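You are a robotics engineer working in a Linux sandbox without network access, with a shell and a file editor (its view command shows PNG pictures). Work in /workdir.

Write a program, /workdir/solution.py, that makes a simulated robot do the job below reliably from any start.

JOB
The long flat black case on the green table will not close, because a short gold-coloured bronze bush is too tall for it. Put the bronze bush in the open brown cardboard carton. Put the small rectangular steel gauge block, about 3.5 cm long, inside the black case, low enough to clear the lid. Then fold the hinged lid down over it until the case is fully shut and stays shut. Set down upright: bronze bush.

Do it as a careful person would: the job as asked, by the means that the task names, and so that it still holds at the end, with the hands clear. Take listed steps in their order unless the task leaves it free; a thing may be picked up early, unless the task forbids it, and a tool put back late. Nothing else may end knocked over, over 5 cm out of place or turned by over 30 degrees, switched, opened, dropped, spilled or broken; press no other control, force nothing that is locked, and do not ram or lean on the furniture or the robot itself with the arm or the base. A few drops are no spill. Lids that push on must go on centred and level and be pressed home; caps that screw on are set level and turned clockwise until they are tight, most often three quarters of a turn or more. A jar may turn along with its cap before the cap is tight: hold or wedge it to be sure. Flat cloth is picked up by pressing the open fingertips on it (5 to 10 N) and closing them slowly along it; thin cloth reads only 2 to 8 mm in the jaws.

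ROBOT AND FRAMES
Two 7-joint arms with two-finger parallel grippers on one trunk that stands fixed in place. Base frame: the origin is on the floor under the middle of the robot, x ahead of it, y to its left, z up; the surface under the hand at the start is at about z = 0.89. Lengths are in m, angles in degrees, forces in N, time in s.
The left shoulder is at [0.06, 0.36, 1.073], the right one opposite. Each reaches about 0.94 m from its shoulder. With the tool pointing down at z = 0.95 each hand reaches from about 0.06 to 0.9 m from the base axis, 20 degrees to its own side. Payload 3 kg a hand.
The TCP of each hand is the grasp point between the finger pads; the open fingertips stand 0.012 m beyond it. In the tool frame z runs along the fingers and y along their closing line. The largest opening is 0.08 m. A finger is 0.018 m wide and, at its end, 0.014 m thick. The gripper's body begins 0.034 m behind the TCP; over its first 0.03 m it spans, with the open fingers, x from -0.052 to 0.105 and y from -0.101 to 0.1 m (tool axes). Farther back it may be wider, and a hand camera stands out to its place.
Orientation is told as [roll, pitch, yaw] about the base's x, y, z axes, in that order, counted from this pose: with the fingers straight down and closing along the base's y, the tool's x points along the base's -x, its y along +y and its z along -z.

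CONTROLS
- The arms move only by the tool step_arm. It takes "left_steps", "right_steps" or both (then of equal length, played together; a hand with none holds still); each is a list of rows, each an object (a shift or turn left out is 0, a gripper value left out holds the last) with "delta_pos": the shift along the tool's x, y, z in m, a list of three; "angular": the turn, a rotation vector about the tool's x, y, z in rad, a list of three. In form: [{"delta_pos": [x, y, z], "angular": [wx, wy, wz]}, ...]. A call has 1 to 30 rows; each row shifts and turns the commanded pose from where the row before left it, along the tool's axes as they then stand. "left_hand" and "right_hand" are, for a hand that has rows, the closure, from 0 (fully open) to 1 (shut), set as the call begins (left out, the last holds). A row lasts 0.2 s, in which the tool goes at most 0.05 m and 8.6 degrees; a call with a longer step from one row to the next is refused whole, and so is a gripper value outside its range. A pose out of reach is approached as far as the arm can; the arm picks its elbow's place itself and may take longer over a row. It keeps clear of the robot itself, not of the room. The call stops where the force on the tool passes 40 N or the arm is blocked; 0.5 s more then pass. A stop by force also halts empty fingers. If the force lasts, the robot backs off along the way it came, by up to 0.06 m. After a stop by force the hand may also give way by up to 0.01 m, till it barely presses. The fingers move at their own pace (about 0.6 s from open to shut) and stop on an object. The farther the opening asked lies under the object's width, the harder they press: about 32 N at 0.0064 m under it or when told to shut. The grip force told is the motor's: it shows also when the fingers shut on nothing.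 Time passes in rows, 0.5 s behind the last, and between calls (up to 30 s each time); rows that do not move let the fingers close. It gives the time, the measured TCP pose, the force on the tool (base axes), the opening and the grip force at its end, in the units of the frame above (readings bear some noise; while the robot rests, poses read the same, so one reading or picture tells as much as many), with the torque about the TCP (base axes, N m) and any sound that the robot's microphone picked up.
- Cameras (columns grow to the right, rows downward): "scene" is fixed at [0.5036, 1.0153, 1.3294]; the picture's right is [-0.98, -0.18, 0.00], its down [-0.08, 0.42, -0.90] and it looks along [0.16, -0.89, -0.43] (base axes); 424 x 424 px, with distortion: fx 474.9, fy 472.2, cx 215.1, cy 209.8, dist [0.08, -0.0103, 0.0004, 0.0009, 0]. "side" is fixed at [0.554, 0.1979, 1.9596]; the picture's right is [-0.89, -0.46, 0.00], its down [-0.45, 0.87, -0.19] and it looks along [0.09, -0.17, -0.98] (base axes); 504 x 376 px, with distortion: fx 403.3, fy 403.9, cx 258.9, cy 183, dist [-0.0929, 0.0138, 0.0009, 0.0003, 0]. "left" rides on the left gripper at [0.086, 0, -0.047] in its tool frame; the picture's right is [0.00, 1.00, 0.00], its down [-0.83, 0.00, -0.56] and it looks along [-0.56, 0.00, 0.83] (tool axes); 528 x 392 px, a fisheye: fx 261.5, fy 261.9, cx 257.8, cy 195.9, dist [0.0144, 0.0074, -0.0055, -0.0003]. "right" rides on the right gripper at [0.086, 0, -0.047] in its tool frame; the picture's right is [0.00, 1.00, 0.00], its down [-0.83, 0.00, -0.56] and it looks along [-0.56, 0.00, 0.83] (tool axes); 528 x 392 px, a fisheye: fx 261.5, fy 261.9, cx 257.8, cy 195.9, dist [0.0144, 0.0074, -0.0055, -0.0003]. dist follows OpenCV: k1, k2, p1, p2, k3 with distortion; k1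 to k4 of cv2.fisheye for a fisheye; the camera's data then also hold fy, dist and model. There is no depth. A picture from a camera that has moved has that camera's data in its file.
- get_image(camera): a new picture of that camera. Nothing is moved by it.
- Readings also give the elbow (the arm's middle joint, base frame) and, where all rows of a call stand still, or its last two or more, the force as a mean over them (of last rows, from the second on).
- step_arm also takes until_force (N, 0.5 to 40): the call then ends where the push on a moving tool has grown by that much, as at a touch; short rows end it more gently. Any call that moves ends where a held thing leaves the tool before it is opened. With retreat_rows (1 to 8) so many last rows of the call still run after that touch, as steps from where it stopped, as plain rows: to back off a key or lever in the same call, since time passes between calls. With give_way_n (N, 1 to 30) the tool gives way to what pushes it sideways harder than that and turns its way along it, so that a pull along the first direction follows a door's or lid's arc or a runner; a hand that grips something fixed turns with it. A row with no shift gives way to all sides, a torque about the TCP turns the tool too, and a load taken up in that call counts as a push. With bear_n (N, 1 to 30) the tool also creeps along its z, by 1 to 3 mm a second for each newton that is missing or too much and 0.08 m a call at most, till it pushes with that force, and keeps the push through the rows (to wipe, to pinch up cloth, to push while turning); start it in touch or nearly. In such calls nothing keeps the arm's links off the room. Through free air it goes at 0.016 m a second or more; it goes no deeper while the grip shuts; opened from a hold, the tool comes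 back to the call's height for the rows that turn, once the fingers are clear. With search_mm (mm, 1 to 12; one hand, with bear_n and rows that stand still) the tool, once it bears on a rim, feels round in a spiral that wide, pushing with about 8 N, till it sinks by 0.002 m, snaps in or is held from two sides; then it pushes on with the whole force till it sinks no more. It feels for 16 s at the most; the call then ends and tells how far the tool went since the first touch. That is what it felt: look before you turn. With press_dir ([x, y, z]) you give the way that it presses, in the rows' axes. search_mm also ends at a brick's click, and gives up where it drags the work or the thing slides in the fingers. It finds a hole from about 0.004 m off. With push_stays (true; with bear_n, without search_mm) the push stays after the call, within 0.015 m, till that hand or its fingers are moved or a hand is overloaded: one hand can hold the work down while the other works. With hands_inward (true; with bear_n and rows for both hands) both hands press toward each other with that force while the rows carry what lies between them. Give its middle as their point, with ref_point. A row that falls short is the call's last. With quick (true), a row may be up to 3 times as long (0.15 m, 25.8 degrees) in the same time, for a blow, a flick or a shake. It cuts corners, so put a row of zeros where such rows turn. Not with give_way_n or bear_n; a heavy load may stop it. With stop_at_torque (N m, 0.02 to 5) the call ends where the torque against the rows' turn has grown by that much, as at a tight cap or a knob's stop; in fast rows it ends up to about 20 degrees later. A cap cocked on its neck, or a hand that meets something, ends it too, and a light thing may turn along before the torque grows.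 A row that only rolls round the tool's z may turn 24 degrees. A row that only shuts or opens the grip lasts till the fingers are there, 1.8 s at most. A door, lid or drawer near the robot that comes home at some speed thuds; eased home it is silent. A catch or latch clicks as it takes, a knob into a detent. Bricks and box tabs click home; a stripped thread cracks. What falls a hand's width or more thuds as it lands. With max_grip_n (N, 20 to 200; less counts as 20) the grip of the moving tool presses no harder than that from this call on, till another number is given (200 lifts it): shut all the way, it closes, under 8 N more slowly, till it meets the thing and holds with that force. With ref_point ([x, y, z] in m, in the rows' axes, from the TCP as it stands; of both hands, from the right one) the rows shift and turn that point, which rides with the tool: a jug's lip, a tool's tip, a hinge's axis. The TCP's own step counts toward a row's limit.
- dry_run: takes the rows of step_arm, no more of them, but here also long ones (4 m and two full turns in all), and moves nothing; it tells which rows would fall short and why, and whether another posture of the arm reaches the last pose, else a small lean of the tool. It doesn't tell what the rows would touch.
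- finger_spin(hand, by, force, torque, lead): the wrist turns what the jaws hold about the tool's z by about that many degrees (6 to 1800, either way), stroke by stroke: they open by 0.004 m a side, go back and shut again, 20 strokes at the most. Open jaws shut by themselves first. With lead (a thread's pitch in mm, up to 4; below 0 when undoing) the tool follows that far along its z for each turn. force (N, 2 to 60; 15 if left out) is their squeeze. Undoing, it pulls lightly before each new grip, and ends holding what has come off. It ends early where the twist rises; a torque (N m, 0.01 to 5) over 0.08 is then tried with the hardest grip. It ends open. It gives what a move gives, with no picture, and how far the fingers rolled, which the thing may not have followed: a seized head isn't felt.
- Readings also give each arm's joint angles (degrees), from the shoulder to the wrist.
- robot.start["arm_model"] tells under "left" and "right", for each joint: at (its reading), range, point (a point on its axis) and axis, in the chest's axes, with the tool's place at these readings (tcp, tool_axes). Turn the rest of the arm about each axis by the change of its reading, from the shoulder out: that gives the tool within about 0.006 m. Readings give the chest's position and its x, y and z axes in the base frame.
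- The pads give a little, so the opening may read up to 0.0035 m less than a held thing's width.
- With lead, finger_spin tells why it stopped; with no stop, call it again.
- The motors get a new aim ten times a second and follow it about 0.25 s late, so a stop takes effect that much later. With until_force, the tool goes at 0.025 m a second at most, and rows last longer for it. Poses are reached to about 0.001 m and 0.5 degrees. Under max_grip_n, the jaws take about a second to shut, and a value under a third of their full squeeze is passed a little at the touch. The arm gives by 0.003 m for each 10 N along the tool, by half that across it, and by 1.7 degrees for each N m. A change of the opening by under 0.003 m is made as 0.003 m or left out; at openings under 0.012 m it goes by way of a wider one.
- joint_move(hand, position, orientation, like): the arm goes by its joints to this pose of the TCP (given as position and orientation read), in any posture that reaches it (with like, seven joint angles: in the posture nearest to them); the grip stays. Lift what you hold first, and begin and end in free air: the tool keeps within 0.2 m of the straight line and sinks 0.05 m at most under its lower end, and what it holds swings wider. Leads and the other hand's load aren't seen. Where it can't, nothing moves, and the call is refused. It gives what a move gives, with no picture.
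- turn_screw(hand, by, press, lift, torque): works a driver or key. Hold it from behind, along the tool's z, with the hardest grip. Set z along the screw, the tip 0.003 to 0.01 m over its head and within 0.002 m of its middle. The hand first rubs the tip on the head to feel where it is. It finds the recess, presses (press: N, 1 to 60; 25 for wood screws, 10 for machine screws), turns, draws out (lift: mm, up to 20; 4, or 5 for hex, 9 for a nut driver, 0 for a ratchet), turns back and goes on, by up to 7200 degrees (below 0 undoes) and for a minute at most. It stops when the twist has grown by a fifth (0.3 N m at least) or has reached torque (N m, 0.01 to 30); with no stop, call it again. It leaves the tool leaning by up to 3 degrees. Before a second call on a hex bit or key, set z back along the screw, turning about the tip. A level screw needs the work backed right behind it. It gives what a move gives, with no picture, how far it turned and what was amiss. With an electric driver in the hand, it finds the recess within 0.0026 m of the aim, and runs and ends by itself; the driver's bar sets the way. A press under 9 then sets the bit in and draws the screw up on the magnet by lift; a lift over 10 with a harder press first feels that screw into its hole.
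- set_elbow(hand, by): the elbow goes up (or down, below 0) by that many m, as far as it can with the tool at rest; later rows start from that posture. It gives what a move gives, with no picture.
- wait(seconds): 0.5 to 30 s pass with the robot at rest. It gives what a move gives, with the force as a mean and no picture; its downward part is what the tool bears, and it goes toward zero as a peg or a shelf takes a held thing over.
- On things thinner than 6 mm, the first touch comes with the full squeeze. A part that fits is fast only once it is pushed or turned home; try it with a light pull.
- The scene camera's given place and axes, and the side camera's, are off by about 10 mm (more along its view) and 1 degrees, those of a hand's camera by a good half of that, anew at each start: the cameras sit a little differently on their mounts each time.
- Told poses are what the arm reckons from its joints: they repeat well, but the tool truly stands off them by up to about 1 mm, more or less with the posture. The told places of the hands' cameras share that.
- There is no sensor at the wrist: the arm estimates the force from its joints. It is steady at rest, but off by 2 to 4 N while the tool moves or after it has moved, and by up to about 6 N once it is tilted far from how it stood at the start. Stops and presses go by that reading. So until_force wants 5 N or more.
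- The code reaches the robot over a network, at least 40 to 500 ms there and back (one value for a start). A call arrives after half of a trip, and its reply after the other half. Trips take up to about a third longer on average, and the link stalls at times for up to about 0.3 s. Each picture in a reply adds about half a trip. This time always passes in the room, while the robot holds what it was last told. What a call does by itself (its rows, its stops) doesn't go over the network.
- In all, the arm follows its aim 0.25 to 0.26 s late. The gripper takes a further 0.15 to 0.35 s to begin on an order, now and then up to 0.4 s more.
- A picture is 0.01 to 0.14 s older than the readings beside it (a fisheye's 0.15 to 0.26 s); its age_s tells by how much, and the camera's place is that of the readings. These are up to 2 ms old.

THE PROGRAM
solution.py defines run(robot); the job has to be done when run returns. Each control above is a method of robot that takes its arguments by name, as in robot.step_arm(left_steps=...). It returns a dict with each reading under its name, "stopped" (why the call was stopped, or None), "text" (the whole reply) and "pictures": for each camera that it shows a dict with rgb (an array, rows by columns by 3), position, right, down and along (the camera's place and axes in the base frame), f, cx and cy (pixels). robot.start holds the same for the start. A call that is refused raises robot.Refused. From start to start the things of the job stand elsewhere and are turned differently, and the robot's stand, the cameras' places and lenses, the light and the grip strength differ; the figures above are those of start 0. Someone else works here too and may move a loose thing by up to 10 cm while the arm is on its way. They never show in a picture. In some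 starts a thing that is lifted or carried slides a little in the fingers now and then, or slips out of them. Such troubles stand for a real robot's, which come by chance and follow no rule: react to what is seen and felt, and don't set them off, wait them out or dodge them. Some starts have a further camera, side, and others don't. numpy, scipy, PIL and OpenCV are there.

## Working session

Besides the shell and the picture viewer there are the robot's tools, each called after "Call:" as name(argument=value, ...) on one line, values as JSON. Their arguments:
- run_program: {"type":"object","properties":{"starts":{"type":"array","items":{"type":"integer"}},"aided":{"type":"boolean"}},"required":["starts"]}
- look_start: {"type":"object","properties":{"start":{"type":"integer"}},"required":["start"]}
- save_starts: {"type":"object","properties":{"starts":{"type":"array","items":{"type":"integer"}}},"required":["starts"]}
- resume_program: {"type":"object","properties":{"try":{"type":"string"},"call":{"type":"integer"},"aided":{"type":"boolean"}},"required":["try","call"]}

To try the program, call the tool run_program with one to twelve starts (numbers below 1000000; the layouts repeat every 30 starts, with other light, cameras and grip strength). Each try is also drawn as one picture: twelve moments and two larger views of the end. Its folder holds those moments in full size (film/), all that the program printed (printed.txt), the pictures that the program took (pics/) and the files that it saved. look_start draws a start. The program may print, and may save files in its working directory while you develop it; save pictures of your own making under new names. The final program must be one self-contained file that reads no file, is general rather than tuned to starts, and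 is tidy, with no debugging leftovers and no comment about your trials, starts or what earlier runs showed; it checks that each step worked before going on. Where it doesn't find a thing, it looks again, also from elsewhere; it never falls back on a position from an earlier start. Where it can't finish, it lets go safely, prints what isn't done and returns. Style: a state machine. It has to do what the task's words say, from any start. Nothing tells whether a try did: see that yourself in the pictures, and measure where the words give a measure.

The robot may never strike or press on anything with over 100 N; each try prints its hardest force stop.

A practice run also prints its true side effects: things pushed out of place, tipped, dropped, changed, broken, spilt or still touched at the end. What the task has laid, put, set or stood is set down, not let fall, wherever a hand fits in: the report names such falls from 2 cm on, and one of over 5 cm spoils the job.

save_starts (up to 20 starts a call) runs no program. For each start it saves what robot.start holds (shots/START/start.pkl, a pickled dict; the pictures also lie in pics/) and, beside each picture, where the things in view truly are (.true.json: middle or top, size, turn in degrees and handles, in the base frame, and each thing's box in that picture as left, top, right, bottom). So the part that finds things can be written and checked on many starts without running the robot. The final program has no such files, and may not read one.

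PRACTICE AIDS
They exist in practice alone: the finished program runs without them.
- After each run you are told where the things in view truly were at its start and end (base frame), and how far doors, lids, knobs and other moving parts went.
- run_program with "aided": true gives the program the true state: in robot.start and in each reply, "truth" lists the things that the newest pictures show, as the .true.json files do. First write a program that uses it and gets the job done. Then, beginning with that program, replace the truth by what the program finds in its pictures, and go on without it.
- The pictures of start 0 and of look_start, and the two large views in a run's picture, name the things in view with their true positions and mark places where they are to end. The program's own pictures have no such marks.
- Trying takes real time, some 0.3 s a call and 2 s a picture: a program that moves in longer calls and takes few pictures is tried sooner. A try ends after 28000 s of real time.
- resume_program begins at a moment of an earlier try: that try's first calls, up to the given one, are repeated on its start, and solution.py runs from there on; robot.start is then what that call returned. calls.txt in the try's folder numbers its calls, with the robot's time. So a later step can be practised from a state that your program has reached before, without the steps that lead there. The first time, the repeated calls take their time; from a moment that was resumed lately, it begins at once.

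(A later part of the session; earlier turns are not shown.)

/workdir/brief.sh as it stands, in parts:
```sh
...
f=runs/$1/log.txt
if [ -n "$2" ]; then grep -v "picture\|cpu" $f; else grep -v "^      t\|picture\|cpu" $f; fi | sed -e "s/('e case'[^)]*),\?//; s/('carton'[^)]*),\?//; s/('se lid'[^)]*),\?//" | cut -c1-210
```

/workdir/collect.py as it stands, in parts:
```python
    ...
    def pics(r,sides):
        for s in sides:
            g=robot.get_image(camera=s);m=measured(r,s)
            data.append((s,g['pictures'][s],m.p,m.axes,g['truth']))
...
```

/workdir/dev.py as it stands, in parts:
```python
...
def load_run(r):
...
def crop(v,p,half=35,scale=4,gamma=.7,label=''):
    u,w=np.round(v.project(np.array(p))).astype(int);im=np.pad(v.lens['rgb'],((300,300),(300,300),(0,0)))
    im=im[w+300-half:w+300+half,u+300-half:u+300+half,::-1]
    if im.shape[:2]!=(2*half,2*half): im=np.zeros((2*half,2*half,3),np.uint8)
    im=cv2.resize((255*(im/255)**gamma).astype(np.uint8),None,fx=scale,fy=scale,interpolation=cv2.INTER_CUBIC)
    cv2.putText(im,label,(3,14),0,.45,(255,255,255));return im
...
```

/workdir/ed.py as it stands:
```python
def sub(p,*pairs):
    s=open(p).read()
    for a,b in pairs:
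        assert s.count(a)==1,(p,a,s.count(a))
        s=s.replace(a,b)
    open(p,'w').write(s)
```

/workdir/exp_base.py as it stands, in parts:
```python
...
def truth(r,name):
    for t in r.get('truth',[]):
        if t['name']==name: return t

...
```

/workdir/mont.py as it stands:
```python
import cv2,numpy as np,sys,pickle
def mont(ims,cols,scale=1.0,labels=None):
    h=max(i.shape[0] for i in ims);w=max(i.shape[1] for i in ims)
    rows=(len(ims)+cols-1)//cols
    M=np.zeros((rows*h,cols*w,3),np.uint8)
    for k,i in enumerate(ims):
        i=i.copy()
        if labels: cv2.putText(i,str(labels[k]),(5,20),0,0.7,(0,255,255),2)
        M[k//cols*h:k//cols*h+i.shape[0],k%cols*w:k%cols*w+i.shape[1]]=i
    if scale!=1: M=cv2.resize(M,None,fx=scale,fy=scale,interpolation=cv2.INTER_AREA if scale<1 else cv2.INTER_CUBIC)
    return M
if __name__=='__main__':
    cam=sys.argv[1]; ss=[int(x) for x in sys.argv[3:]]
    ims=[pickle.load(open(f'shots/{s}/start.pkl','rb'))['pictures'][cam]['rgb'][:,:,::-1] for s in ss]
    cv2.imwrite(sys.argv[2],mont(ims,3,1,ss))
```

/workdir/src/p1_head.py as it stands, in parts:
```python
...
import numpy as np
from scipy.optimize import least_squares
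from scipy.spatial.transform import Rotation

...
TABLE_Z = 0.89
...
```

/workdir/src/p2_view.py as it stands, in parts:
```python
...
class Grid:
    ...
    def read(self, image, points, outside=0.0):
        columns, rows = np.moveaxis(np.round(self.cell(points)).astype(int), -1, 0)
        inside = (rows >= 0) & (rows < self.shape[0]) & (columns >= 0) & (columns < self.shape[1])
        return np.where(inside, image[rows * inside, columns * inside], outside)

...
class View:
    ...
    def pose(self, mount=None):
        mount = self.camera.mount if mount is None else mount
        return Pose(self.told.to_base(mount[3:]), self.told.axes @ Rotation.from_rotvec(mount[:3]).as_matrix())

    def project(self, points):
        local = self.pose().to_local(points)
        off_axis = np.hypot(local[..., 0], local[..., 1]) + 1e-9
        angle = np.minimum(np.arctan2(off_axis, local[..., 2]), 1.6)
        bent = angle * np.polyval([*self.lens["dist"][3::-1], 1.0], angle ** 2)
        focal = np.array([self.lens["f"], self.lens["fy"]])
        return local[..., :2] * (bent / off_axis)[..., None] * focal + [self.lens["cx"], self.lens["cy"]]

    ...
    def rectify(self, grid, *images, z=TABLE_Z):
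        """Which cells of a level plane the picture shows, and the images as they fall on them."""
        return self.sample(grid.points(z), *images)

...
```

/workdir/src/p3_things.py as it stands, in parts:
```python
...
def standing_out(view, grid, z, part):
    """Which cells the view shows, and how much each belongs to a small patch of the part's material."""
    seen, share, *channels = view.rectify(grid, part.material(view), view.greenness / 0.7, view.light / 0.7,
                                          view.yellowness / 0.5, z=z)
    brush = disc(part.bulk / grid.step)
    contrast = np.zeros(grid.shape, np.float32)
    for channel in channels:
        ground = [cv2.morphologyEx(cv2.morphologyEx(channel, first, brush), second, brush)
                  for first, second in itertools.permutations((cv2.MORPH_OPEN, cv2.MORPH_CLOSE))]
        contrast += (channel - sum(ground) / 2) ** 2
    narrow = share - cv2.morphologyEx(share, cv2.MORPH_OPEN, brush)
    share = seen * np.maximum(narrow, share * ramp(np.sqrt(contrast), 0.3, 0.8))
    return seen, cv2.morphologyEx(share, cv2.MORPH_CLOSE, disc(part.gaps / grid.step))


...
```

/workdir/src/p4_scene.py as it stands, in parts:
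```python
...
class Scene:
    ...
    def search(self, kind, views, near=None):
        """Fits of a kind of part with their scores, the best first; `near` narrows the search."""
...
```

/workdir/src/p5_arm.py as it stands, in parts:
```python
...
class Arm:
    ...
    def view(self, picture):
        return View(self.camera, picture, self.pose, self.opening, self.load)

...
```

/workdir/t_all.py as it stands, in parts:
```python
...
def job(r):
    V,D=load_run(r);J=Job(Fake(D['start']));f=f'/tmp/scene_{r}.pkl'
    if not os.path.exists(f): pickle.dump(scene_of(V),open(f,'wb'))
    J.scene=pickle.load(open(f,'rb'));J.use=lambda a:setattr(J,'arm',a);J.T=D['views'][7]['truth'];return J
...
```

Call:
resume_program(try="011_start55", call=78, aided=true)

```text
start 55: the program ran to its end; ended at 251 s after 1 calls; force stops 0; side effects: gauge block is still touched; picture: runs/017_start55/film.png
truly, at the start (base frame, m): bronze bush middle [0.659, -0.165, 0.906], turned 90.0 degrees; parts carton top [0.666, 0.236, 0.893], turned 130.0 degrees; gauge block middle [0.756, -0.249, 0.897], turned 90.0 degrees; gauge case top [0.659, -0.165, 0.894], turned 93.0 degrees; gauge case lid middle [0.664, -0.234, 0.955], turned to 105.0 degrees (shut 0.0, open 105.0); open parts carton middle [0.666, 0.236, 0.92], turned 130.0 degrees; marker pen middle [0.734, 0.163, 0.902], turned 153.0 degrees; red clipboard clip middle [0.573, -0.282, 0.901], turned to -0.0 degrees (shut 0.0, open 28.0); red clipboard middle [0.559, -0.412, 0.896], turned 84.0 degrees; job list sheet middle [0.559, -0.425, 0.893], its own corners [[0.441, -0.549, 0.893], [0.65, -0.57, 0.893], [0.677, -0.301, 0.893], [0.468, -0.281, 0.893]], 100% lying open; black gauge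 case middle [0.659, -0.165, 0.899], turned 93.0 degrees
truly, at the end (base frame, m): bronze bush middle [0.635, 0.245, 0.905], turned -147.0 degrees; parts carton top [0.666, 0.236, 0.893], turned 130.0 degrees; gauge block middle [0.666, -0.131, 0.968], turned -56.0 degrees; gauge case top [0.659, -0.165, 0.894], turned 93.0 degrees; gauge case lid middle [0.664, -0.234, 0.955], turned to 105.0 degrees (shut 0.0, open 105.0); black gauge case middle [0.659, -0.165, 0.899], turned 93.0 degrees; red clipboard clip middle [0.573, -0.282, 0.901], turned to -0.0 degrees (shut 0.0, open 28.0); stores slip middle [0.859, -0.198, 0.89], its own corners [[0.912, -0.246, 0.89], [0.896, -0.137, 0.89], [0.807, -0.149, 0.89], [0.823, -0.258, 0.89]], 100% lying open; red clipboard middle [0.559, -0.412, 0.896], turned 84.0 degrees; marker pen middle [0.734, 0.163, 0.902], turned 153.0 degrees; job list sheet middle [0.559, -0.425, 0.893], its own corners [[0.441, -0.549, 0.893], [0.65, -0.57, 0.893], [0.677, -0.301, 0.893], [0.468, -0.281, 0.893]], 100% lying open; packing list sheet middle [0.861, -0.441, 0.89], its own corners [[0.943, -0.285, 0.89], [0.73, -0.323, 0.891], [0.778, -0.597, 0.89], [0.991, -0.56, 0.89]], 100% lying open; open parts carton middle [0.666, 0.236, 0.92], turned 130.0 degrees; water bottle middle [1.051, -0.22, 0.991], turned 90.0 degrees; lid middle [1.051, -0.22, 1.09], turned 90.0 degrees; drawing sheet middle [1.085, 0.02, 0.975], its own corners [[1.198, 0.155, 0.966], [0.982, 0.162, 0.962], [0.972, -0.115, 0.976], [1.188, -0.123, 0.977]], 100% lying open
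truly, parts that move: gauge case lid turns from 0 (shut) to 105 (open) degrees: 105 at the start, 105 to 105 on the way, 105 at the end; red clipboard clip turns from 0 (shut) to 28 (open) degrees: -0 at the start, -0 to -0 on the way, -0 at the end
```

```bash
cd /workdir && for f in runs/0{08,09,10,11}_*/log.txt; do awk -v f=$f '/grip /{g=$0} /confirm Block/{c=$0;n=0;on=1} on&&/^      t/{n++; if(n==2){match($0,/ w [0-9.]+/);print substr(f,6,12), substr(g,10,100), substr(c,18), substr($0,RSTART,RLENGTH); on=0}}' $f; done | sed 's/direct//; s/cost//' | cut -c1-190
```

```text
008_start31/ right [ 0.7334 -0.1611  0.9077] closing 167 lean 25 open 0.048 skew 32  2.09  True [0.7334, -0.1619, 46.25, 0.89, 0.014] 0.84  w 0.0082
008_start33/ left [0.9005 0.1138 0.9079] closing -81 lean -44 open 0.058 skew 0  2.56  True [0.8998, 0.1137, 120.0, 0.89, 0.014] 0.74  w 0.0348
008_start42/ left [0.9201 0.0328 0.9078] closing -92 lean -47 open 0.058 skew 0  3.29  True [0.9249, 0.033, 107.5, 0.89, 0.014] 0.81  w 0.0346
008_start43/ right [0.7873 0.0339 0.9072] closing 150 lean 18 open 0.051 skew 24  1.36  True [0.793, 0.0368, 36.25, 0.89, 0.014] 0.84  w 0.0081
008_start46/ right [ 0.8915 -0.1744  0.9079] closing -24 lean -44 open 0.062 skew 40  3.93  True [0.899, -0.1713, 26.25, 0.89, 0.014] 0.84  w 0.0084
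008_start55/ right [ 0.756  -0.2479  0.908 ] closing -0 lean -35 open 0.057 skew 0  1.10  True [0.756, -0.2479, 180.0, 0.89, 0.014] 0.0  w 0.0802
008_start55/ right [ 0.7564 -0.2479  0.908 ] closing 1 lean -35 open 0.057 skew 0  1.10  True [0.7564, -0.2479, 181.25, 0.89, 0.014] 0.0  w 0.0802
008_start55/ right [ 0.7568 -0.2479  0.908 ] closing -1 lean -35 open 0.057 skew 0  1.10  True [0.7568, -0.2479, 178.75, 0.89, 0.014] 0.0  w 0.0802
008_start55/ right [ 0.7563 -0.2479  0.908 ] closing -1 lean -35 open 0.057 skew 0  1.10  True [0.7563, -0.2479, 178.75, 0.89, 0.014] 0.0  w 0.0802
008_start55/ right [ 0.7558 -0.2482  0.908 ] closing 1 lean -35 open 0.057 skew 0  1.10  True [0.7558, -0.2482, 1.25, 0.89, 0.014] 0.0  w 0.0802
008_start55/ right [ 0.7564 -0.2479  0.908 ] closing -0 lean -35 open 0.057 skew 0  1.10  True [0.7564, -0.2479, 180.0, 0.89, 0.014] 0.0  w 0.0802
008_start55/ right [ 0.7561 -0.2482  0.908 ] closing -0 lean -35 open 0.057 skew 0  1.10  True [0.7561, -0.2482, 180.0, 0.89, 0.014] 0.0  w 0.0802
008_start55/ right [ 0.7559 -0.2482  0.908 ] closing -1 lean -35 open 0.057 skew 0  1.10  True [0.7559, -0.2482, 178.75, 0.89, 0.014] 0.0  w 0.0802
008_start55/ right [ 0.756  -0.2479  0.908 ] closing -0 lean -35 open 0.057 skew 0  1.10  True [0.756, -0.2479, 180.0, 0.89, 0.014] 0.0  w 0.0802
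008_start55/ right [ 0.7564 -0.2479  0.908 ] closing -1 lean -35 open 0.057 skew 0  1.10  True [0.7564, -0.2479, 178.75, 0.89, 0.014] 0.0  w 0.0802
008_start55/ right [ 0.756  -0.2479  0.908 ] closing 1 lean -35 open 0.057 skew 0  1.10  True [0.756, -0.2479, 1.25, 0.89, 0.014] 0.0  w 0.0802
008_start55/ right [ 0.7562 -0.2479  0.908 ] closing 1 lean -35 open 0.057 skew 0  1.10  True [0.7562, -0.2479, 1.25, 0.89, 0.014] 0.0  w 0.0802
008_start55/ right [ 0.7565 -0.2479  0.908 ] closing 1 lean -35 open 0.057 skew 0  1.10  True [0.7565, -0.2479, 1.25, 0.89, 0.014] 0.0  w 0.0802
008_start55/ right [ 0.756  -0.2479  0.908 ] closing 1 lean -35 open 0.057 skew 0  1.10  True [0.756, -0.2479, 1.25, 0.89, 0.014] 0.0  w 0.0802
011_start41/ right [ 0.6309 -0.4925  0.9072] closing 30 lean 18->18 open 0.031 skew 0  0.16  True [0.6309, -0.4917, 117.5, 0.89, 0.014] 0.86  w 0.0081
011_start41/ right [ 0.6285 -0.4884  0.9072] closing 30 lean 18->18 open 0.031 skew 0  0.16  True [0.6285, -0.4884, 120.0, 0.89, 0.014] 0.87  w 0.0081
011_start41/ right [ 0.2997 -0.6366  0.9072] closing 129 lean 18->18 open 0.036 skew 0  0.16  True [0.3023, -0.6388, 41.25, 0.89, 0.009] 0.02  w 0.0797
011_start41/ right [ 0.3044 -0.569   0.9077] closing 138 lean 25->25 open 0.031 skew 0  0.51  True [0.3128, -0.5661, 47.5, 0.89, 0.014] 0.07  w 0.0799
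011_start51/ left [0.9021 0.1475 0.908 ] closing -93 lean -35->-35 open 0.057 skew 0  1.70  True [0.9061, 0.147, 87.5, 0.89, 0.014] 0.83  w 0.034
011_start53/ left [0.6615 0.0731 0.9063] closing 5 lean 9->9 open 0.057 skew 0  0.54  True [0.6615, 0.0739, 6.25, 0.89, 0.014] 0.82  w 0.0344
011_start54/ right [0.7086 0.0269 0.9072] closing -170 lean 18->18 open 0.031 skew 0  0.16  True [0.7071, 0.0265, 97.5, 0.89, 0.014] 0.82  w 0.008
011_start54/ left [0.7058 0.015  0.9063] closing 11 lean 9->9 open 0.031 skew 0  0.24  True [0.7088, 0.0068, 100.0, 0.89, 0.014] 0.83  w 0.008
011_start54/ right [0.7041 0.0273 0.9072] closing -154 lean 18->18 open 0.031 skew 0  0.16  True [0.7026, 0.0277, 113.75, 0.89, 0.014] 0.84  w 0.008
011_start54/ left [0.6496 0.0395 0.9078] closing 3 lean -28->-28 open 0.038 skew -8  0.70  True [0.6495, 0.0477, 101.25, 0.89, 0.014] 0.75  w 0.0083
011_start55/ right [ 0.7553 -0.2519  0.908 ] closing 1 lean -35->-35 open 0.057 skew 0  1.70  True [0.7552, -0.2479, 181.25, 0.89, 0.014] -1.0  w 0.0338
011_start55/ left [ 0.6672 -0.1408  0.9103] closing 4 lean 9->9 open 0.059 skew 0  1.63  True [0.6681, -0.1383, 16.25, 0.894, 0.009] 0.88  w 0.0357
011_start55/ left [ 0.6635 -0.144   0.9103] closing 6 lean 9->9 open 0.059 skew 0  1.03  True [0.6642, -0.1447, 16.25, 0.894, 0.009] 0.87  w 0.035
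011_start55/ left [ 0.6553 -0.1615  0.9112] closing -22 lean 18->18 open 0.057 skew 0  0.66  True [0.6572, -0.1615, 160.0, 0.894, 0.009] 0.77  w 0.0338
011_start57/ left [0.7689 0.0825 0.9072] closing 142 lean 18->18 open 0.040 skew 16  0.60  True [0.7685, 0.0817, 36.25, 0.89, 0.014] 0.82  w 0.0083
011_start70/ left [0.8354 0.0802 0.9072] closing 80 lean 18->18 open 0.031 skew 0  0.16  True [0.8324, 0.0817, -6.25, 0.89, 0.014] 0.76  w 0.0079
011_start78/ left [0.8981 0.0253 0.908 ] closing -106 lean -40->-40 open 0.048 skew 32  2.57  True [0.8981, 0.0253, 128.75, 0.89, 0.014] 0.8  w 0.0081
```

```bash
cd /workdir && python3 - <<'EOF'
import glob,re
for f in sorted(glob.glob('runs/0*/log.txt')):
    if f<'runs/008': continue
    L=open(f).read().split('\n');out=[];i=0;st=None;g=None;rows=[]
    for l in L:
        m=re.match(r'([A-Z_]+) step (\d)',l)
        if m:
            if st=='GRASP' and len(rows)>=3: g=(rows[-2],gl)
            if st=='SET_DOWN' and g:
                out.append('s%s z%.1f->%s w%.1f->%.1f'%(step,g[0][0]*1e3-890,'/'.join('%.1f'%(r[0]*1e3-890) for r in rows[1:-2]) or 'X',g[0][1]*1e3,rows[0][1]*1e3))
            st,step,rows=m[1],m[2],[]
        if 'grip ' in l: gl=l
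        m=re.match(r'\s+t[\d.]+ . \d+ \[(.*?)\].* w ([\d.]+)',l)
        if m: rows.append((float(m[1].split(',')[2]),float(m[2])))
        if 'slipped' in l: out.append('SLIP@%s%s'%(st,step))
    print(f[5:-8],' | '.join(out))
EOF
```

```text
008_start31 s0 z23.9->22.9 w23.4->23.4 | s1 z17.9->21.9 w8.2->8.2
008_start33 s0 z31.6->31.0 w22.5->22.5 | s1 z17.7->21.8 w34.8->33.6
008_start41 SLIP@GRASP0
008_start42 s0 z30.6->29.8 w23.2->23.2 | s1 z18.2->22.2 w34.6->34.2
008_start43 s0 z23.5->22.5 w23.1->23.1 | s1 z17.7->21.7 w8.1->8.1
008_start46 s0 z23.9->22.9 w23.2->23.2 | s1 z18.2->22.0 w8.4->8.4
008_start48 s0 z23.4->22.2 w23.1->23.1
008_start55 SLIP@GRASP0 | s0 z23.4->22.4 w22.8->22.8
009_start62 SLIP@GRASP0 | s0 z22.1->21.2 w22.8->22.8
009_start65 s0 z22.4->19.7 w23.2->23.2 | s0 z18.3->18.9 w22.8->22.6
009_start69 s0 z22.1->18.6 w23.8->23.8 | s0 z18.0->18.0 w22.8->22.4
009_start70 SLIP@GRASP0 | SLIP@GRASP0 | SLIP@GRASP0 | SLIP@GRASP0
009_start75 s0 z21.4->19.1 w23.3->23.3 | s0 z17.7->18.6 w22.9->22.9
009_start77 s0 z21.3->18.5 w23.4->23.8 | s0 z17.6->19.6 w23.0->23.0
009_start80 s0 z22.1->19.9 w23.1->23.1 | SLIP@CARRY0 | SLIP@CARRY0 | s0 z17.8->18.3 w23.1->23.1
009_start89 SLIP@GRASP0
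010_start104 s0 z21.8->19.3 w23.4->23.1 | s0 z17.5->21.9 w22.8->22.8 | s0 z20.2->21.5 w23.4->23.4
010_start109 s0 z21.8->19.1 w23.2->23.5 | s0 z18.2->23.2 w23.0->23.0 | s0 z19.9->22.4 w23.5->23.5
010_start112 s0 z21.6->22.9 w23.1->23.2
010_start116 s0 z21.1->21.5 w23.2->23.5
010_start118 s0 z20.9->18.4 w23.5->23.8
010_start94 s0 z21.1->20.9 w23.0->23.0
010_start96 s0 z22.0->23.3 w23.4->23.8
010_start98 s0 z22.0->19.0 w23.5->23.8 | SLIP@GRASP0 | SLIP@RECOVER0 | s0 z18.1->17.8 w23.4->23.4
011_start41 SLIP@CARRY0 | s0 z18.7->22.2 w23.5->23.2 | SLIP@GRASP1 | s1 z16.4->20.8 w8.1->8.1
011_start51 s0 z29.8->28.8 w22.3->22.3 | s1 z18.3->22.1 w34.0->34.0
011_start53 s0 z24.5->23.4 w23.3->23.3 | s1 z15.8->19.7 w34.4->34.4
011_start54 s0 z23.8->22.7 w23.0->23.0 | SLIP@GRASP1 | SLIP@GRASP1 | SLIP@CARRY1 | s1 z18.1->22.2 w8.3->8.3
011_start55 s0 z33.1->32.1 w22.8->22.4 | SLIP@CARRY1 | SLIP@RECOVER1 | SLIP@SET_DOWN1 | s1 z19.8->X w35.0->0.0 | s1 z21.4->21.3 w33.8->33.8
011_start57 s0 z29.8->28.8 w22.4->22.4 | s1 z16.9->21.1 w8.3->8.3
011_start70 s0 z30.1->28.9 w22.3->22.3 | s1 z17.2->23.6 w7.9->7.9
011_start78 s0 z24.2->23.0 w23.3->23.3 | s1 z19.0->23.2 w8.1->8.1
```

```bash
cd /workdir && grep -v "^      t\|cpu" runs/011_start41/log.txt | sed -e "s/('e case'[^)]*),\?//; s/('carton'[^)]*),\?//; s/('se lid'[^)]*),\?//" | cut -c1-200 | tail -48
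```

```text
INSPECT step 1
    picture 26
    picture 27
    search [('Block[0.6285, -0.4884, 120.0, 0.89, 0.014]', 0.8), ('Block[0.6455, -0.3699, 28.75, 0.89, 0.014]', 0.17), ('Block[0.5221, -0.5755, 62.5, 0.894, 0.014]', 0.15)]
    truth [('e bush', [0.792, -0.138, 0.905], -38.0, 0), (' block', [0.629, -0.489, 0.897], -149.0, 0),   ]
PLAN step 1
GRASP step 1
    grip right [ 0.6285 -0.4884  0.9072] closing 30 lean 18->18 open 0.031 skew 0 cost 0.16 direct True
    picture 28
    confirm Block[0.6285, -0.4884, 120.0, 0.89, 0.014] 0.87
CARRY step 1
    picture 29
SET_DOWN step 1
INSPECT step 1
    picture 30
    picture 31
    search [('Block[0.2997, -0.6366, 38.75, 0.89, 0.009]', 0.82), ('Block[0.4167, -0.513, 71.25, 0.894, 0.014]', 0.79), ('Block[0.3571, -0.3878, -20.0, 0.89, 0.014]', 0.33)]
    truth [('e bush', [0.792, -0.138, 0.905], -38.0, 0), (' block', [0.417, -0.513, 0.901], 162.0, 0),   ]
PLAN step 1
GRASP step 1
    grip right [ 0.2997 -0.6366  0.9072] closing 129 lean 18->18 open 0.036 skew 0 cost 0.16 direct True
    picture 32
    confirm Block[0.3023, -0.6388, 41.25, 0.89, 0.009] 0.02
    !! Setback('the gauge block is no longer where it was')
RECOVER step 1
INSPECT step 1
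    picture 33
    picture 34
    search [('Block[0.3098, -0.5631, 47.5, 0.89, 0.014]', 0.42), ('Block[0.4497, -0.6306, 0.0, 0.89, 0.014]', -1.0)]
    truth [('e bush', [0.792, -0.138, 0.905], -38.0, 0), (' block', [0.417, -0.513, 0.901], 162.0, 0),   ]
PLAN step 1
GRASP step 1
    grip right [ 0.3044 -0.569   0.9077] closing 138 lean 25->25 open 0.031 skew 0 cost 0.51 direct True
    picture 35
    confirm Block[0.3128, -0.5661, 47.5, 0.89, 0.014] 0.07
    !! Setback('the gauge block is no longer where it was')
RECOVER step 1
INSPECT step 1
    picture 36
    picture 37
    search [('Block[0.4159, -0.5132, 70.0, 0.894, 0.014]', 0.87), ('Block[0.4158, -0.5133, 70.0, 0.894, 0.014]', 0.87), ('Block[0.3659, -0.6865, 148.75, 0.89, 0.009]', 0.35)]
    truth [('e bush', [0.792, -0.138, 0.905], -38.0, 0), (' block', [0.417, -0.513, 0.901], 162.0, 0),   ]
SHUT_LID step 2
    picture 38
CHECK_LID step 2
    picture 39
    truth [('e bush', [0.792, -0.138, 0.905], -38.0, 0), (' block', [0.417, -0.514, 0.901], 161.0, 0),   ]
END step 3
```

```bash
cd /workdir && cat > /tmp/t.py <<'EOF'
import sys;sys.path.insert(0,'/workdir')
from dev import *
V,D=load_run('011_start41')
ims=[]
for i in (30,31,32):
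    v=V[i];im=v.lens['rgb'][...,::-1].copy()
    for p,c in (((0.2997,-0.6366,0.899),(0,0,255)),((0.4167,-0.513,0.908),(255,0,0))):
        u=np.round(v.project(np.array(p))).astype(int);cv2.circle(im,tuple(map(int,u)),28,c,1)
    ims.append(im)
cv2.imwrite('/tmp/a.png',np.hstack(ims))
EOF
python3 /tmp/t.py
```

```text
(no output)
```

View /tmp/a.png

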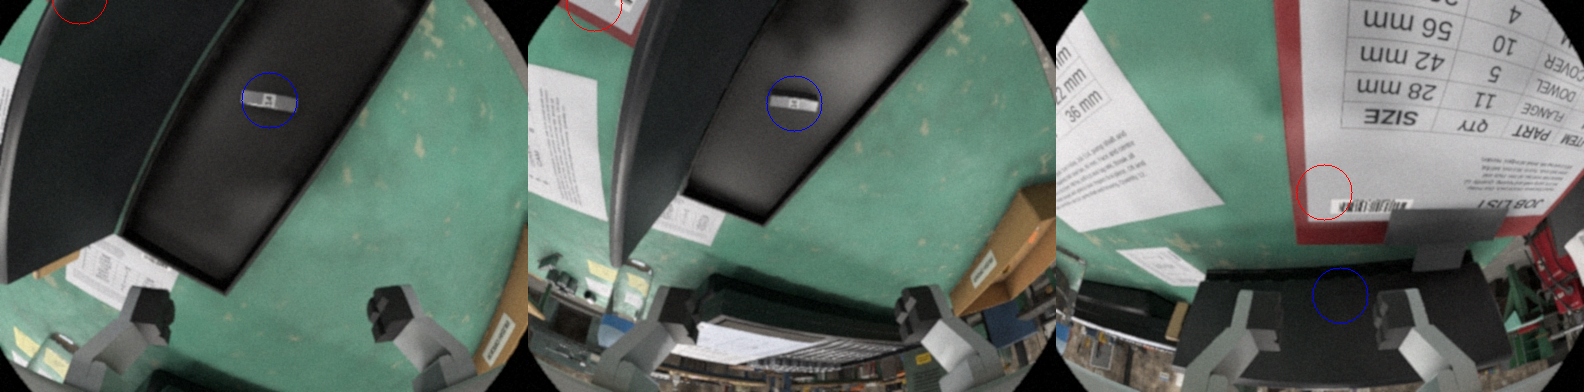

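```bash
cd /workdir && cat > t_scores.py <<'EOF'
import glob,re,sys,numpy as np
T={'Bush':[],'Block':[]};F={'Bush':[],'Block':[]};C={'Bush':[],'Block':[]}
for f in sorted(glob.glob('runs/0*/log.txt')):
    if f<'runs/'+sys.argv[1]: continue
    st=None;fits=None
    for l in open(f):
        m=re.match(r'([A-Z_]+) step',l)
        if m: st=m[1];fits=None
        if l.startswith('    search'): fits=re.findall(r"'(\w+)\[([-\d.]+), ([-\d.]+),.*?\]', ([-\d.]+)",l)
        if l.startswith('    confirm'):
            m=re.match(r'\s+confirm (\w+)\[.*\] ([-\d.]+)',l);C[m[1]].append(float(m[2]))
        if l.startswith('    truth') and st=='INSPECT' and fits:
            t={k:np.array(eval(v))[:2] for k,v in re.findall(r"'(e bush| block)', (\[.*?\])",l)}
            hit=False
            for k,x,y,s in fits:
                tt=t.get('e bush' if k=='Bush' else ' block')
                if tt is None: continue
                d=np.hypot(float(x)-tt[0],float(y)-tt[1])
                if d<0.012:
                    if not hit: T[k].append((float(s),f[5:-8],round(d*1e3,1)))
                    hit=True
                else: F[k].append((float(s),f[5:-8],x,y))
for k in T:
    print(k,'true',len(T[k]),sorted(T[k])[:10]);print('  worst err',sorted(T[k],key=lambda t:-t[2])[:5]);print('  false',sorted(F[k])[::-1][:12]);print('  confirm',sorted(c for c in C[k] if c!=0)[:25])
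EOF
python3 t_scores.py 009
```

```text
Bush true 73 [(0.67, '009_start89', np.float64(0.9)), (0.74, '009_start62', np.float64(0.2)), (0.76, '009_start80', np.float64(1.2)), (0.76, '010_start98', np.float64(0.4)), (0.78, '009_start65', np.float64(1.2)), (0.78, '009_start75', np.float64(1.3)), (0.79, '010_start98', np.float64(1.0)), (0.79, '011_start57', np.float64(1.5)), (0.8, '009_start77', np.float64(0.8)), (0.8, '009_start80', np.float64(0.7))]
  worst err [(0.89, '010_start104', np.float64(2.2)), (0.81, '009_start75', np.float64(1.8)), (0.87, '010_start104', np.float64(1.8)), (0.82, '009_start77', np.float64(1.7)), (0.86, '011_start41', np.float64(1.7))]
  false [(0.87, '009_start89', '0.6604', '-0.0654'), (0.85, '009_start80', '0.6596', '-0.0654'), (0.83, '009_start75', '0.6595', '-0.0649'), (0.83, '009_start69', '0.6595', '-0.0669'), (0.82, '009_start65', '0.6595', '-0.0645'), (0.81, '009_start70', '0.6592', '-0.0658'), (0.79, '011_start70', '0.6361', '0.5046'), (0.61, '011_start55', '0.6079', '0.4108'), (0.59, '011_start78', '0.6387', '0.2314'), (0.57, '011_start41', '0.7621', '-0.2133'), (0.55, '011_start57', '0.8056', '0.1856'), (0.3, '009_start89', '0.4893', '-0.1532')]
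  confirm [-1.0, -1.0, -1.0, -1.0, -1.0, -1.0, -1.0, -1.0, -1.0, -1.0, -1.0, -1.0, -1.0, -1.0, -1.0, -1.0, -1.0, -1.0, -1.0, -1.0, -1.0, -1.0, -1.0, -1.0, 0.68]
Block true 25 [(0.72, '011_start51', np.float64(0.9)), (0.72, '011_start57', np.float64(0.7)), (0.74, '011_start54', np.float64(1.3)), (0.75, '011_start53', np.float64(0.5)), (0.75, '011_start54', np.float64(0.3)), (0.75, '011_start70', np.float64(0.6)), (0.76, '011_start78', np.float64(0.4)), (0.77, '011_start54', np.float64(0.6)), (0.79, '011_start41', np.float64(0.3)), (0.79, '011_start53', np.float64(0.8))]
  worst err [(0.82, '011_start55', np.float64(2.2)), (0.8, '011_start55', np.float64(2.2)), (0.85, '011_start54', np.float64(1.6)), (0.8, '011_start55', np.float64(1.5)), (0.83, '011_start57', np.float64(1.5))]
  false [(0.82, '011_start41', '0.2997', '-0.6366'), (0.52, '011_start55', '0.853', '-0.3047'), (0.52, '011_start54', '0.7495', '-0.1004'), (0.46, '011_start57', '0.8013', '0.0002'), (0.42, '011_start41', '0.3098', '-0.5631'), (0.35, '011_start41', '0.3659', '-0.6865'), (0.33, '011_start41', '0.3571', '-0.3878'), (0.31, '011_start54', '0.6892', '-0.1034'), (0.3, '011_start78', '0.7396', '-0.0589'), (0.27, '011_start53', '0.7936', '-0.0054'), (0.25, '011_start78', '0.7725', '-0.0361'), (0.25, '011_start78', '0.7689', '-0.0251')]
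  confirm [-1.0, 0.02, 0.07, 0.75, 0.76, 0.77, 0.8, 0.82, 0.82, 0.82, 0.83, 0.83, 0.84, 0.86, 0.87, 0.87, 0.88]
```

```bash
cd /workdir && grep -B3 -A2 "0.6361, 0.5046" runs/011_start70/log.txt | cut -c1-260; cat > /tmp/t.py <<'EOF'
import sys,re;sys.path.insert(0,'/workdir')
from dev import *
ims=[]
for r,p in (('011_start70',(0.6361,0.5046)),('011_start55',(0.6079,0.4108)),('011_start78',(0.6387,0.2314)),('011_start41',(0.7621,-0.2133)),('011_start57',(0.8056,0.1856))):
    V,D=load_run(r);L=open(f'/workdir/runs/{r}/log.txt').read().split('\n')
    k=[i for i,l in enumerate(L) if '%s, %s'%p in l][0];pics=[int(l.split()[1]) for l in L[:k] if l.startswith('    picture')][-2:]
    for i in pics: ims.append(crop(V[i],(*p,0.905),75,2,label=r+' %d'%i))
cv2.imwrite('/tmp/a.png',np.vstack([np.hstack(ims[0::2]),np.hstack(ims[1::2])]))
EOF
python3 /tmp/t.py
```

```text
    picture 12
      t102.6 l 13 [0.6936, 0.2679, 1.0095] [-0.1, 29.8, -49.8] F [-0.3, -3.0, 1.0] w 0.0799 j7 -33.3 el1.28  
    picture 13
    search [('Bush[0.6221, 0.3517, 8.75, 0.893, 1.0, 0.0]', 0.84), ('Bush[0.6361, 0.5046, 185.0, 0.893, 0.0, 0.0]', 0.79), ('Bush[0.7728, 0.4297, 90.0, 0.89, 0.0, 0.0]', 0.0)]
    truth [('e bush', [0.622, 0.353, 0.905], 109.0, 0), (' block', [0.835, 0.081, 0.897], -98.0, 0), ('se lid', 105.0, None, None), ('e case', [0.659, -0.065, 0.899], 93.0, 0), ('carton', [0.638, 0.397, 0.92], -105.0, 0)]
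    cpu 0.8
```

View /tmp/a.png

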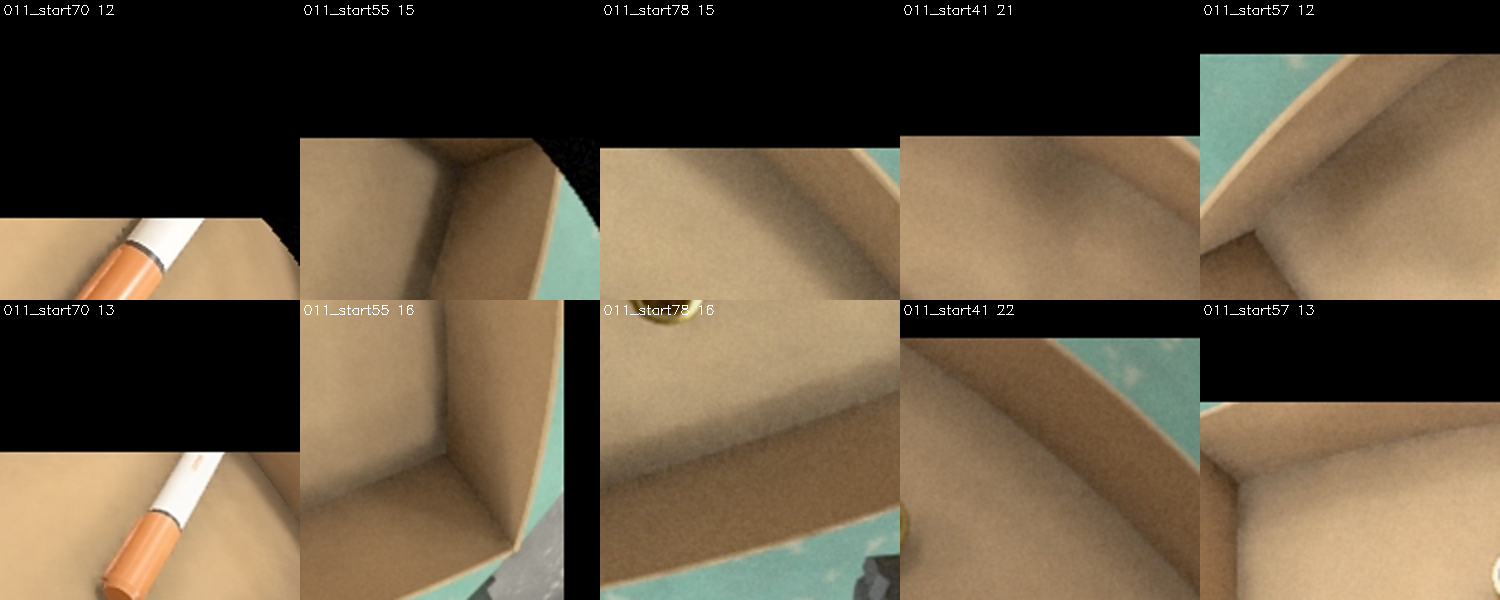

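```bash
cd /workdir && cat ed.py && python3 - <<'EOF'
from ed import sub
sub('src/p1_head.py',("from scipy.optimize import least_squares\n","from scipy.ndimage import distance_transform_edt\nfrom scipy.optimize import least_squares\n"))
sub('src/p3_things.py',('''    seen, share, *channels = view.rectify(grid, part.material(view), view.greenness / 0.7, view.light / 0.7,
                                          view.yellowness / 0.5, z=z)
''','''    seen, *images = view.rectify(grid, part.material(view), view.greenness / 0.7, view.light / 0.7,
                                 view.yellowness / 0.5, z=z)
    nearest_seen = tuple(distance_transform_edt(~seen, return_distances=False, return_indices=True))
    share, *channels = (image[nearest_seen] for image in images)    # a wide thing may go on beyond the picture
'''))
EOF
cat > t_insp.py <<'EOF'
from t_all import *
import re
def work(r):
    J=job(r);V,D=load_run(r);out=[];st=None;pics=[]
    for l in open(f'runs/{r}/log.txt'):
        m=re.match(r'([A-Z_]+) step (\d)',l)
        if m: st,step,pics,fits=m[1],int(m[2]),[],None
        if l.startswith('    picture'): pics.append(int(l.split()[1]))
        if l.startswith('    search') and st=='INSPECT' and pics:
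            W=[V[i] for i in pics];t=W[-1].truth.get(('bronze bush','gauge block')[step])
            if t is None: continue
            t=np.array(t.get('now',t['centre']));eye=W[0].pose()
            lead=np.array([*t[:2],TABLE_Z])
            if np.linalg.norm(eye.p[:2]-t[:2])>0.2: continue
            fits=J.scene.search((Bush,Block)[step],W,lead)
            tr=[s for p,s in fits if np.hypot(p.x-t[0],p.y-t[1])<0.012];fa=[(round(s,2),round(p.x,3),round(p.y,3),round(float(np.hypot(p.x-t[0],p.y-t[1])),2)) for p,s in fits if np.hypot(p.x-t[0],p.y-t[1])>=0.012]
            out.append((step,r,pics[0],round(max(tr,default=-1),2),max(fa,default=(0,))))
    return out
if __name__=='__main__':
    R=[r.split('/')[1] for r in sorted(glob.glob('runs/0*/data.pkl')) if r>='runs/'+sys.argv[1]]
    O=sum(mp.Pool().map(work,R,1),[])
    for step in (0,1):
        o=[x for x in O if x[0]==step];print(step,len(o))
        print(' true',[(x[3],x[1],x[2]) for x in sorted(o,key=lambda x:x[3])[:8]])
        print(' false',[(*x[4],x[1],x[2]) for x in sorted(o,key=lambda x:-x[4][0])[:8]])
EOF
nproc; time python3 t_insp.py 010 2>&1 | sed 's/np.float64//g'
```

```text
def sub(p,*pairs):
    s=open(p).read()
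    for a,b in pairs:
        assert s.count(a)==1,(p,a,s.count(a))
        s=s.replace(a,b)
    open(p,'w').write(s)
2
0 44
 true [(0.76, '010_start98', 29), (0.79, '010_start98', 36), (0.79, '011_start57', 12), (0.8, '010_start98', 8), (0.81, '011_start41', 14), (0.82, '010_start109', 15), (0.82, '010_start118', 15), (0.82, '010_start98', 22)]
 false [(0.58, (0.805), (0.186), 0.1, '011_start57', 12), (0.45, (0.62), (0.407), 0.16, '011_start55', 15), (0.35, (0.697), (0.312), 0.11, '010_start98', 22), (0.33, (0.682), (0.083), 0.18, '010_start104', 23), (0.26, (0.621), (0.2), 0.07, '011_start54', 12), (0.25, (0.741), (0.146), 0.1, '011_start78', 15), (0.24, (0.694), (-0.124), 0.1, '011_start41', 21), (0.21, (0.748), (0.584), 0.16, '011_start53', 15)]
1 25
 true [(0.72, '011_start51', 18), (0.72, '011_start57', 18), (0.74, '011_start54', 20), (0.75, '011_start53', 17), (0.75, '011_start54', 27), (0.75, '011_start70', 18), (0.76, '011_start78', 30), (0.77, '011_start54', 14)]
 false [(0.43, (0.654), (-0.113), 0.05, '011_start51', 18), (0.43, (0.673), (-0.104), 0.14, '011_start54', 20), (0.42, (0.702), (-0.102), 0.13, '011_start54', 14), (0.41, (0.618), (-0.111), 0.07, '011_start78', 30), (0.38, (0.452), (-0.624), 0.12, '011_start41', 36), (0.31, (0.796), (-0.049), 0.18, '011_start53', 17), (0.29, (0.743), (-0.044), 0.17, '011_start78', 26), (0.26, (0.539), (-0.124), 0.13, '011_start55', 23)]
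real	0m26.518s
user	0m49.362s
sys	0m2.098s
```

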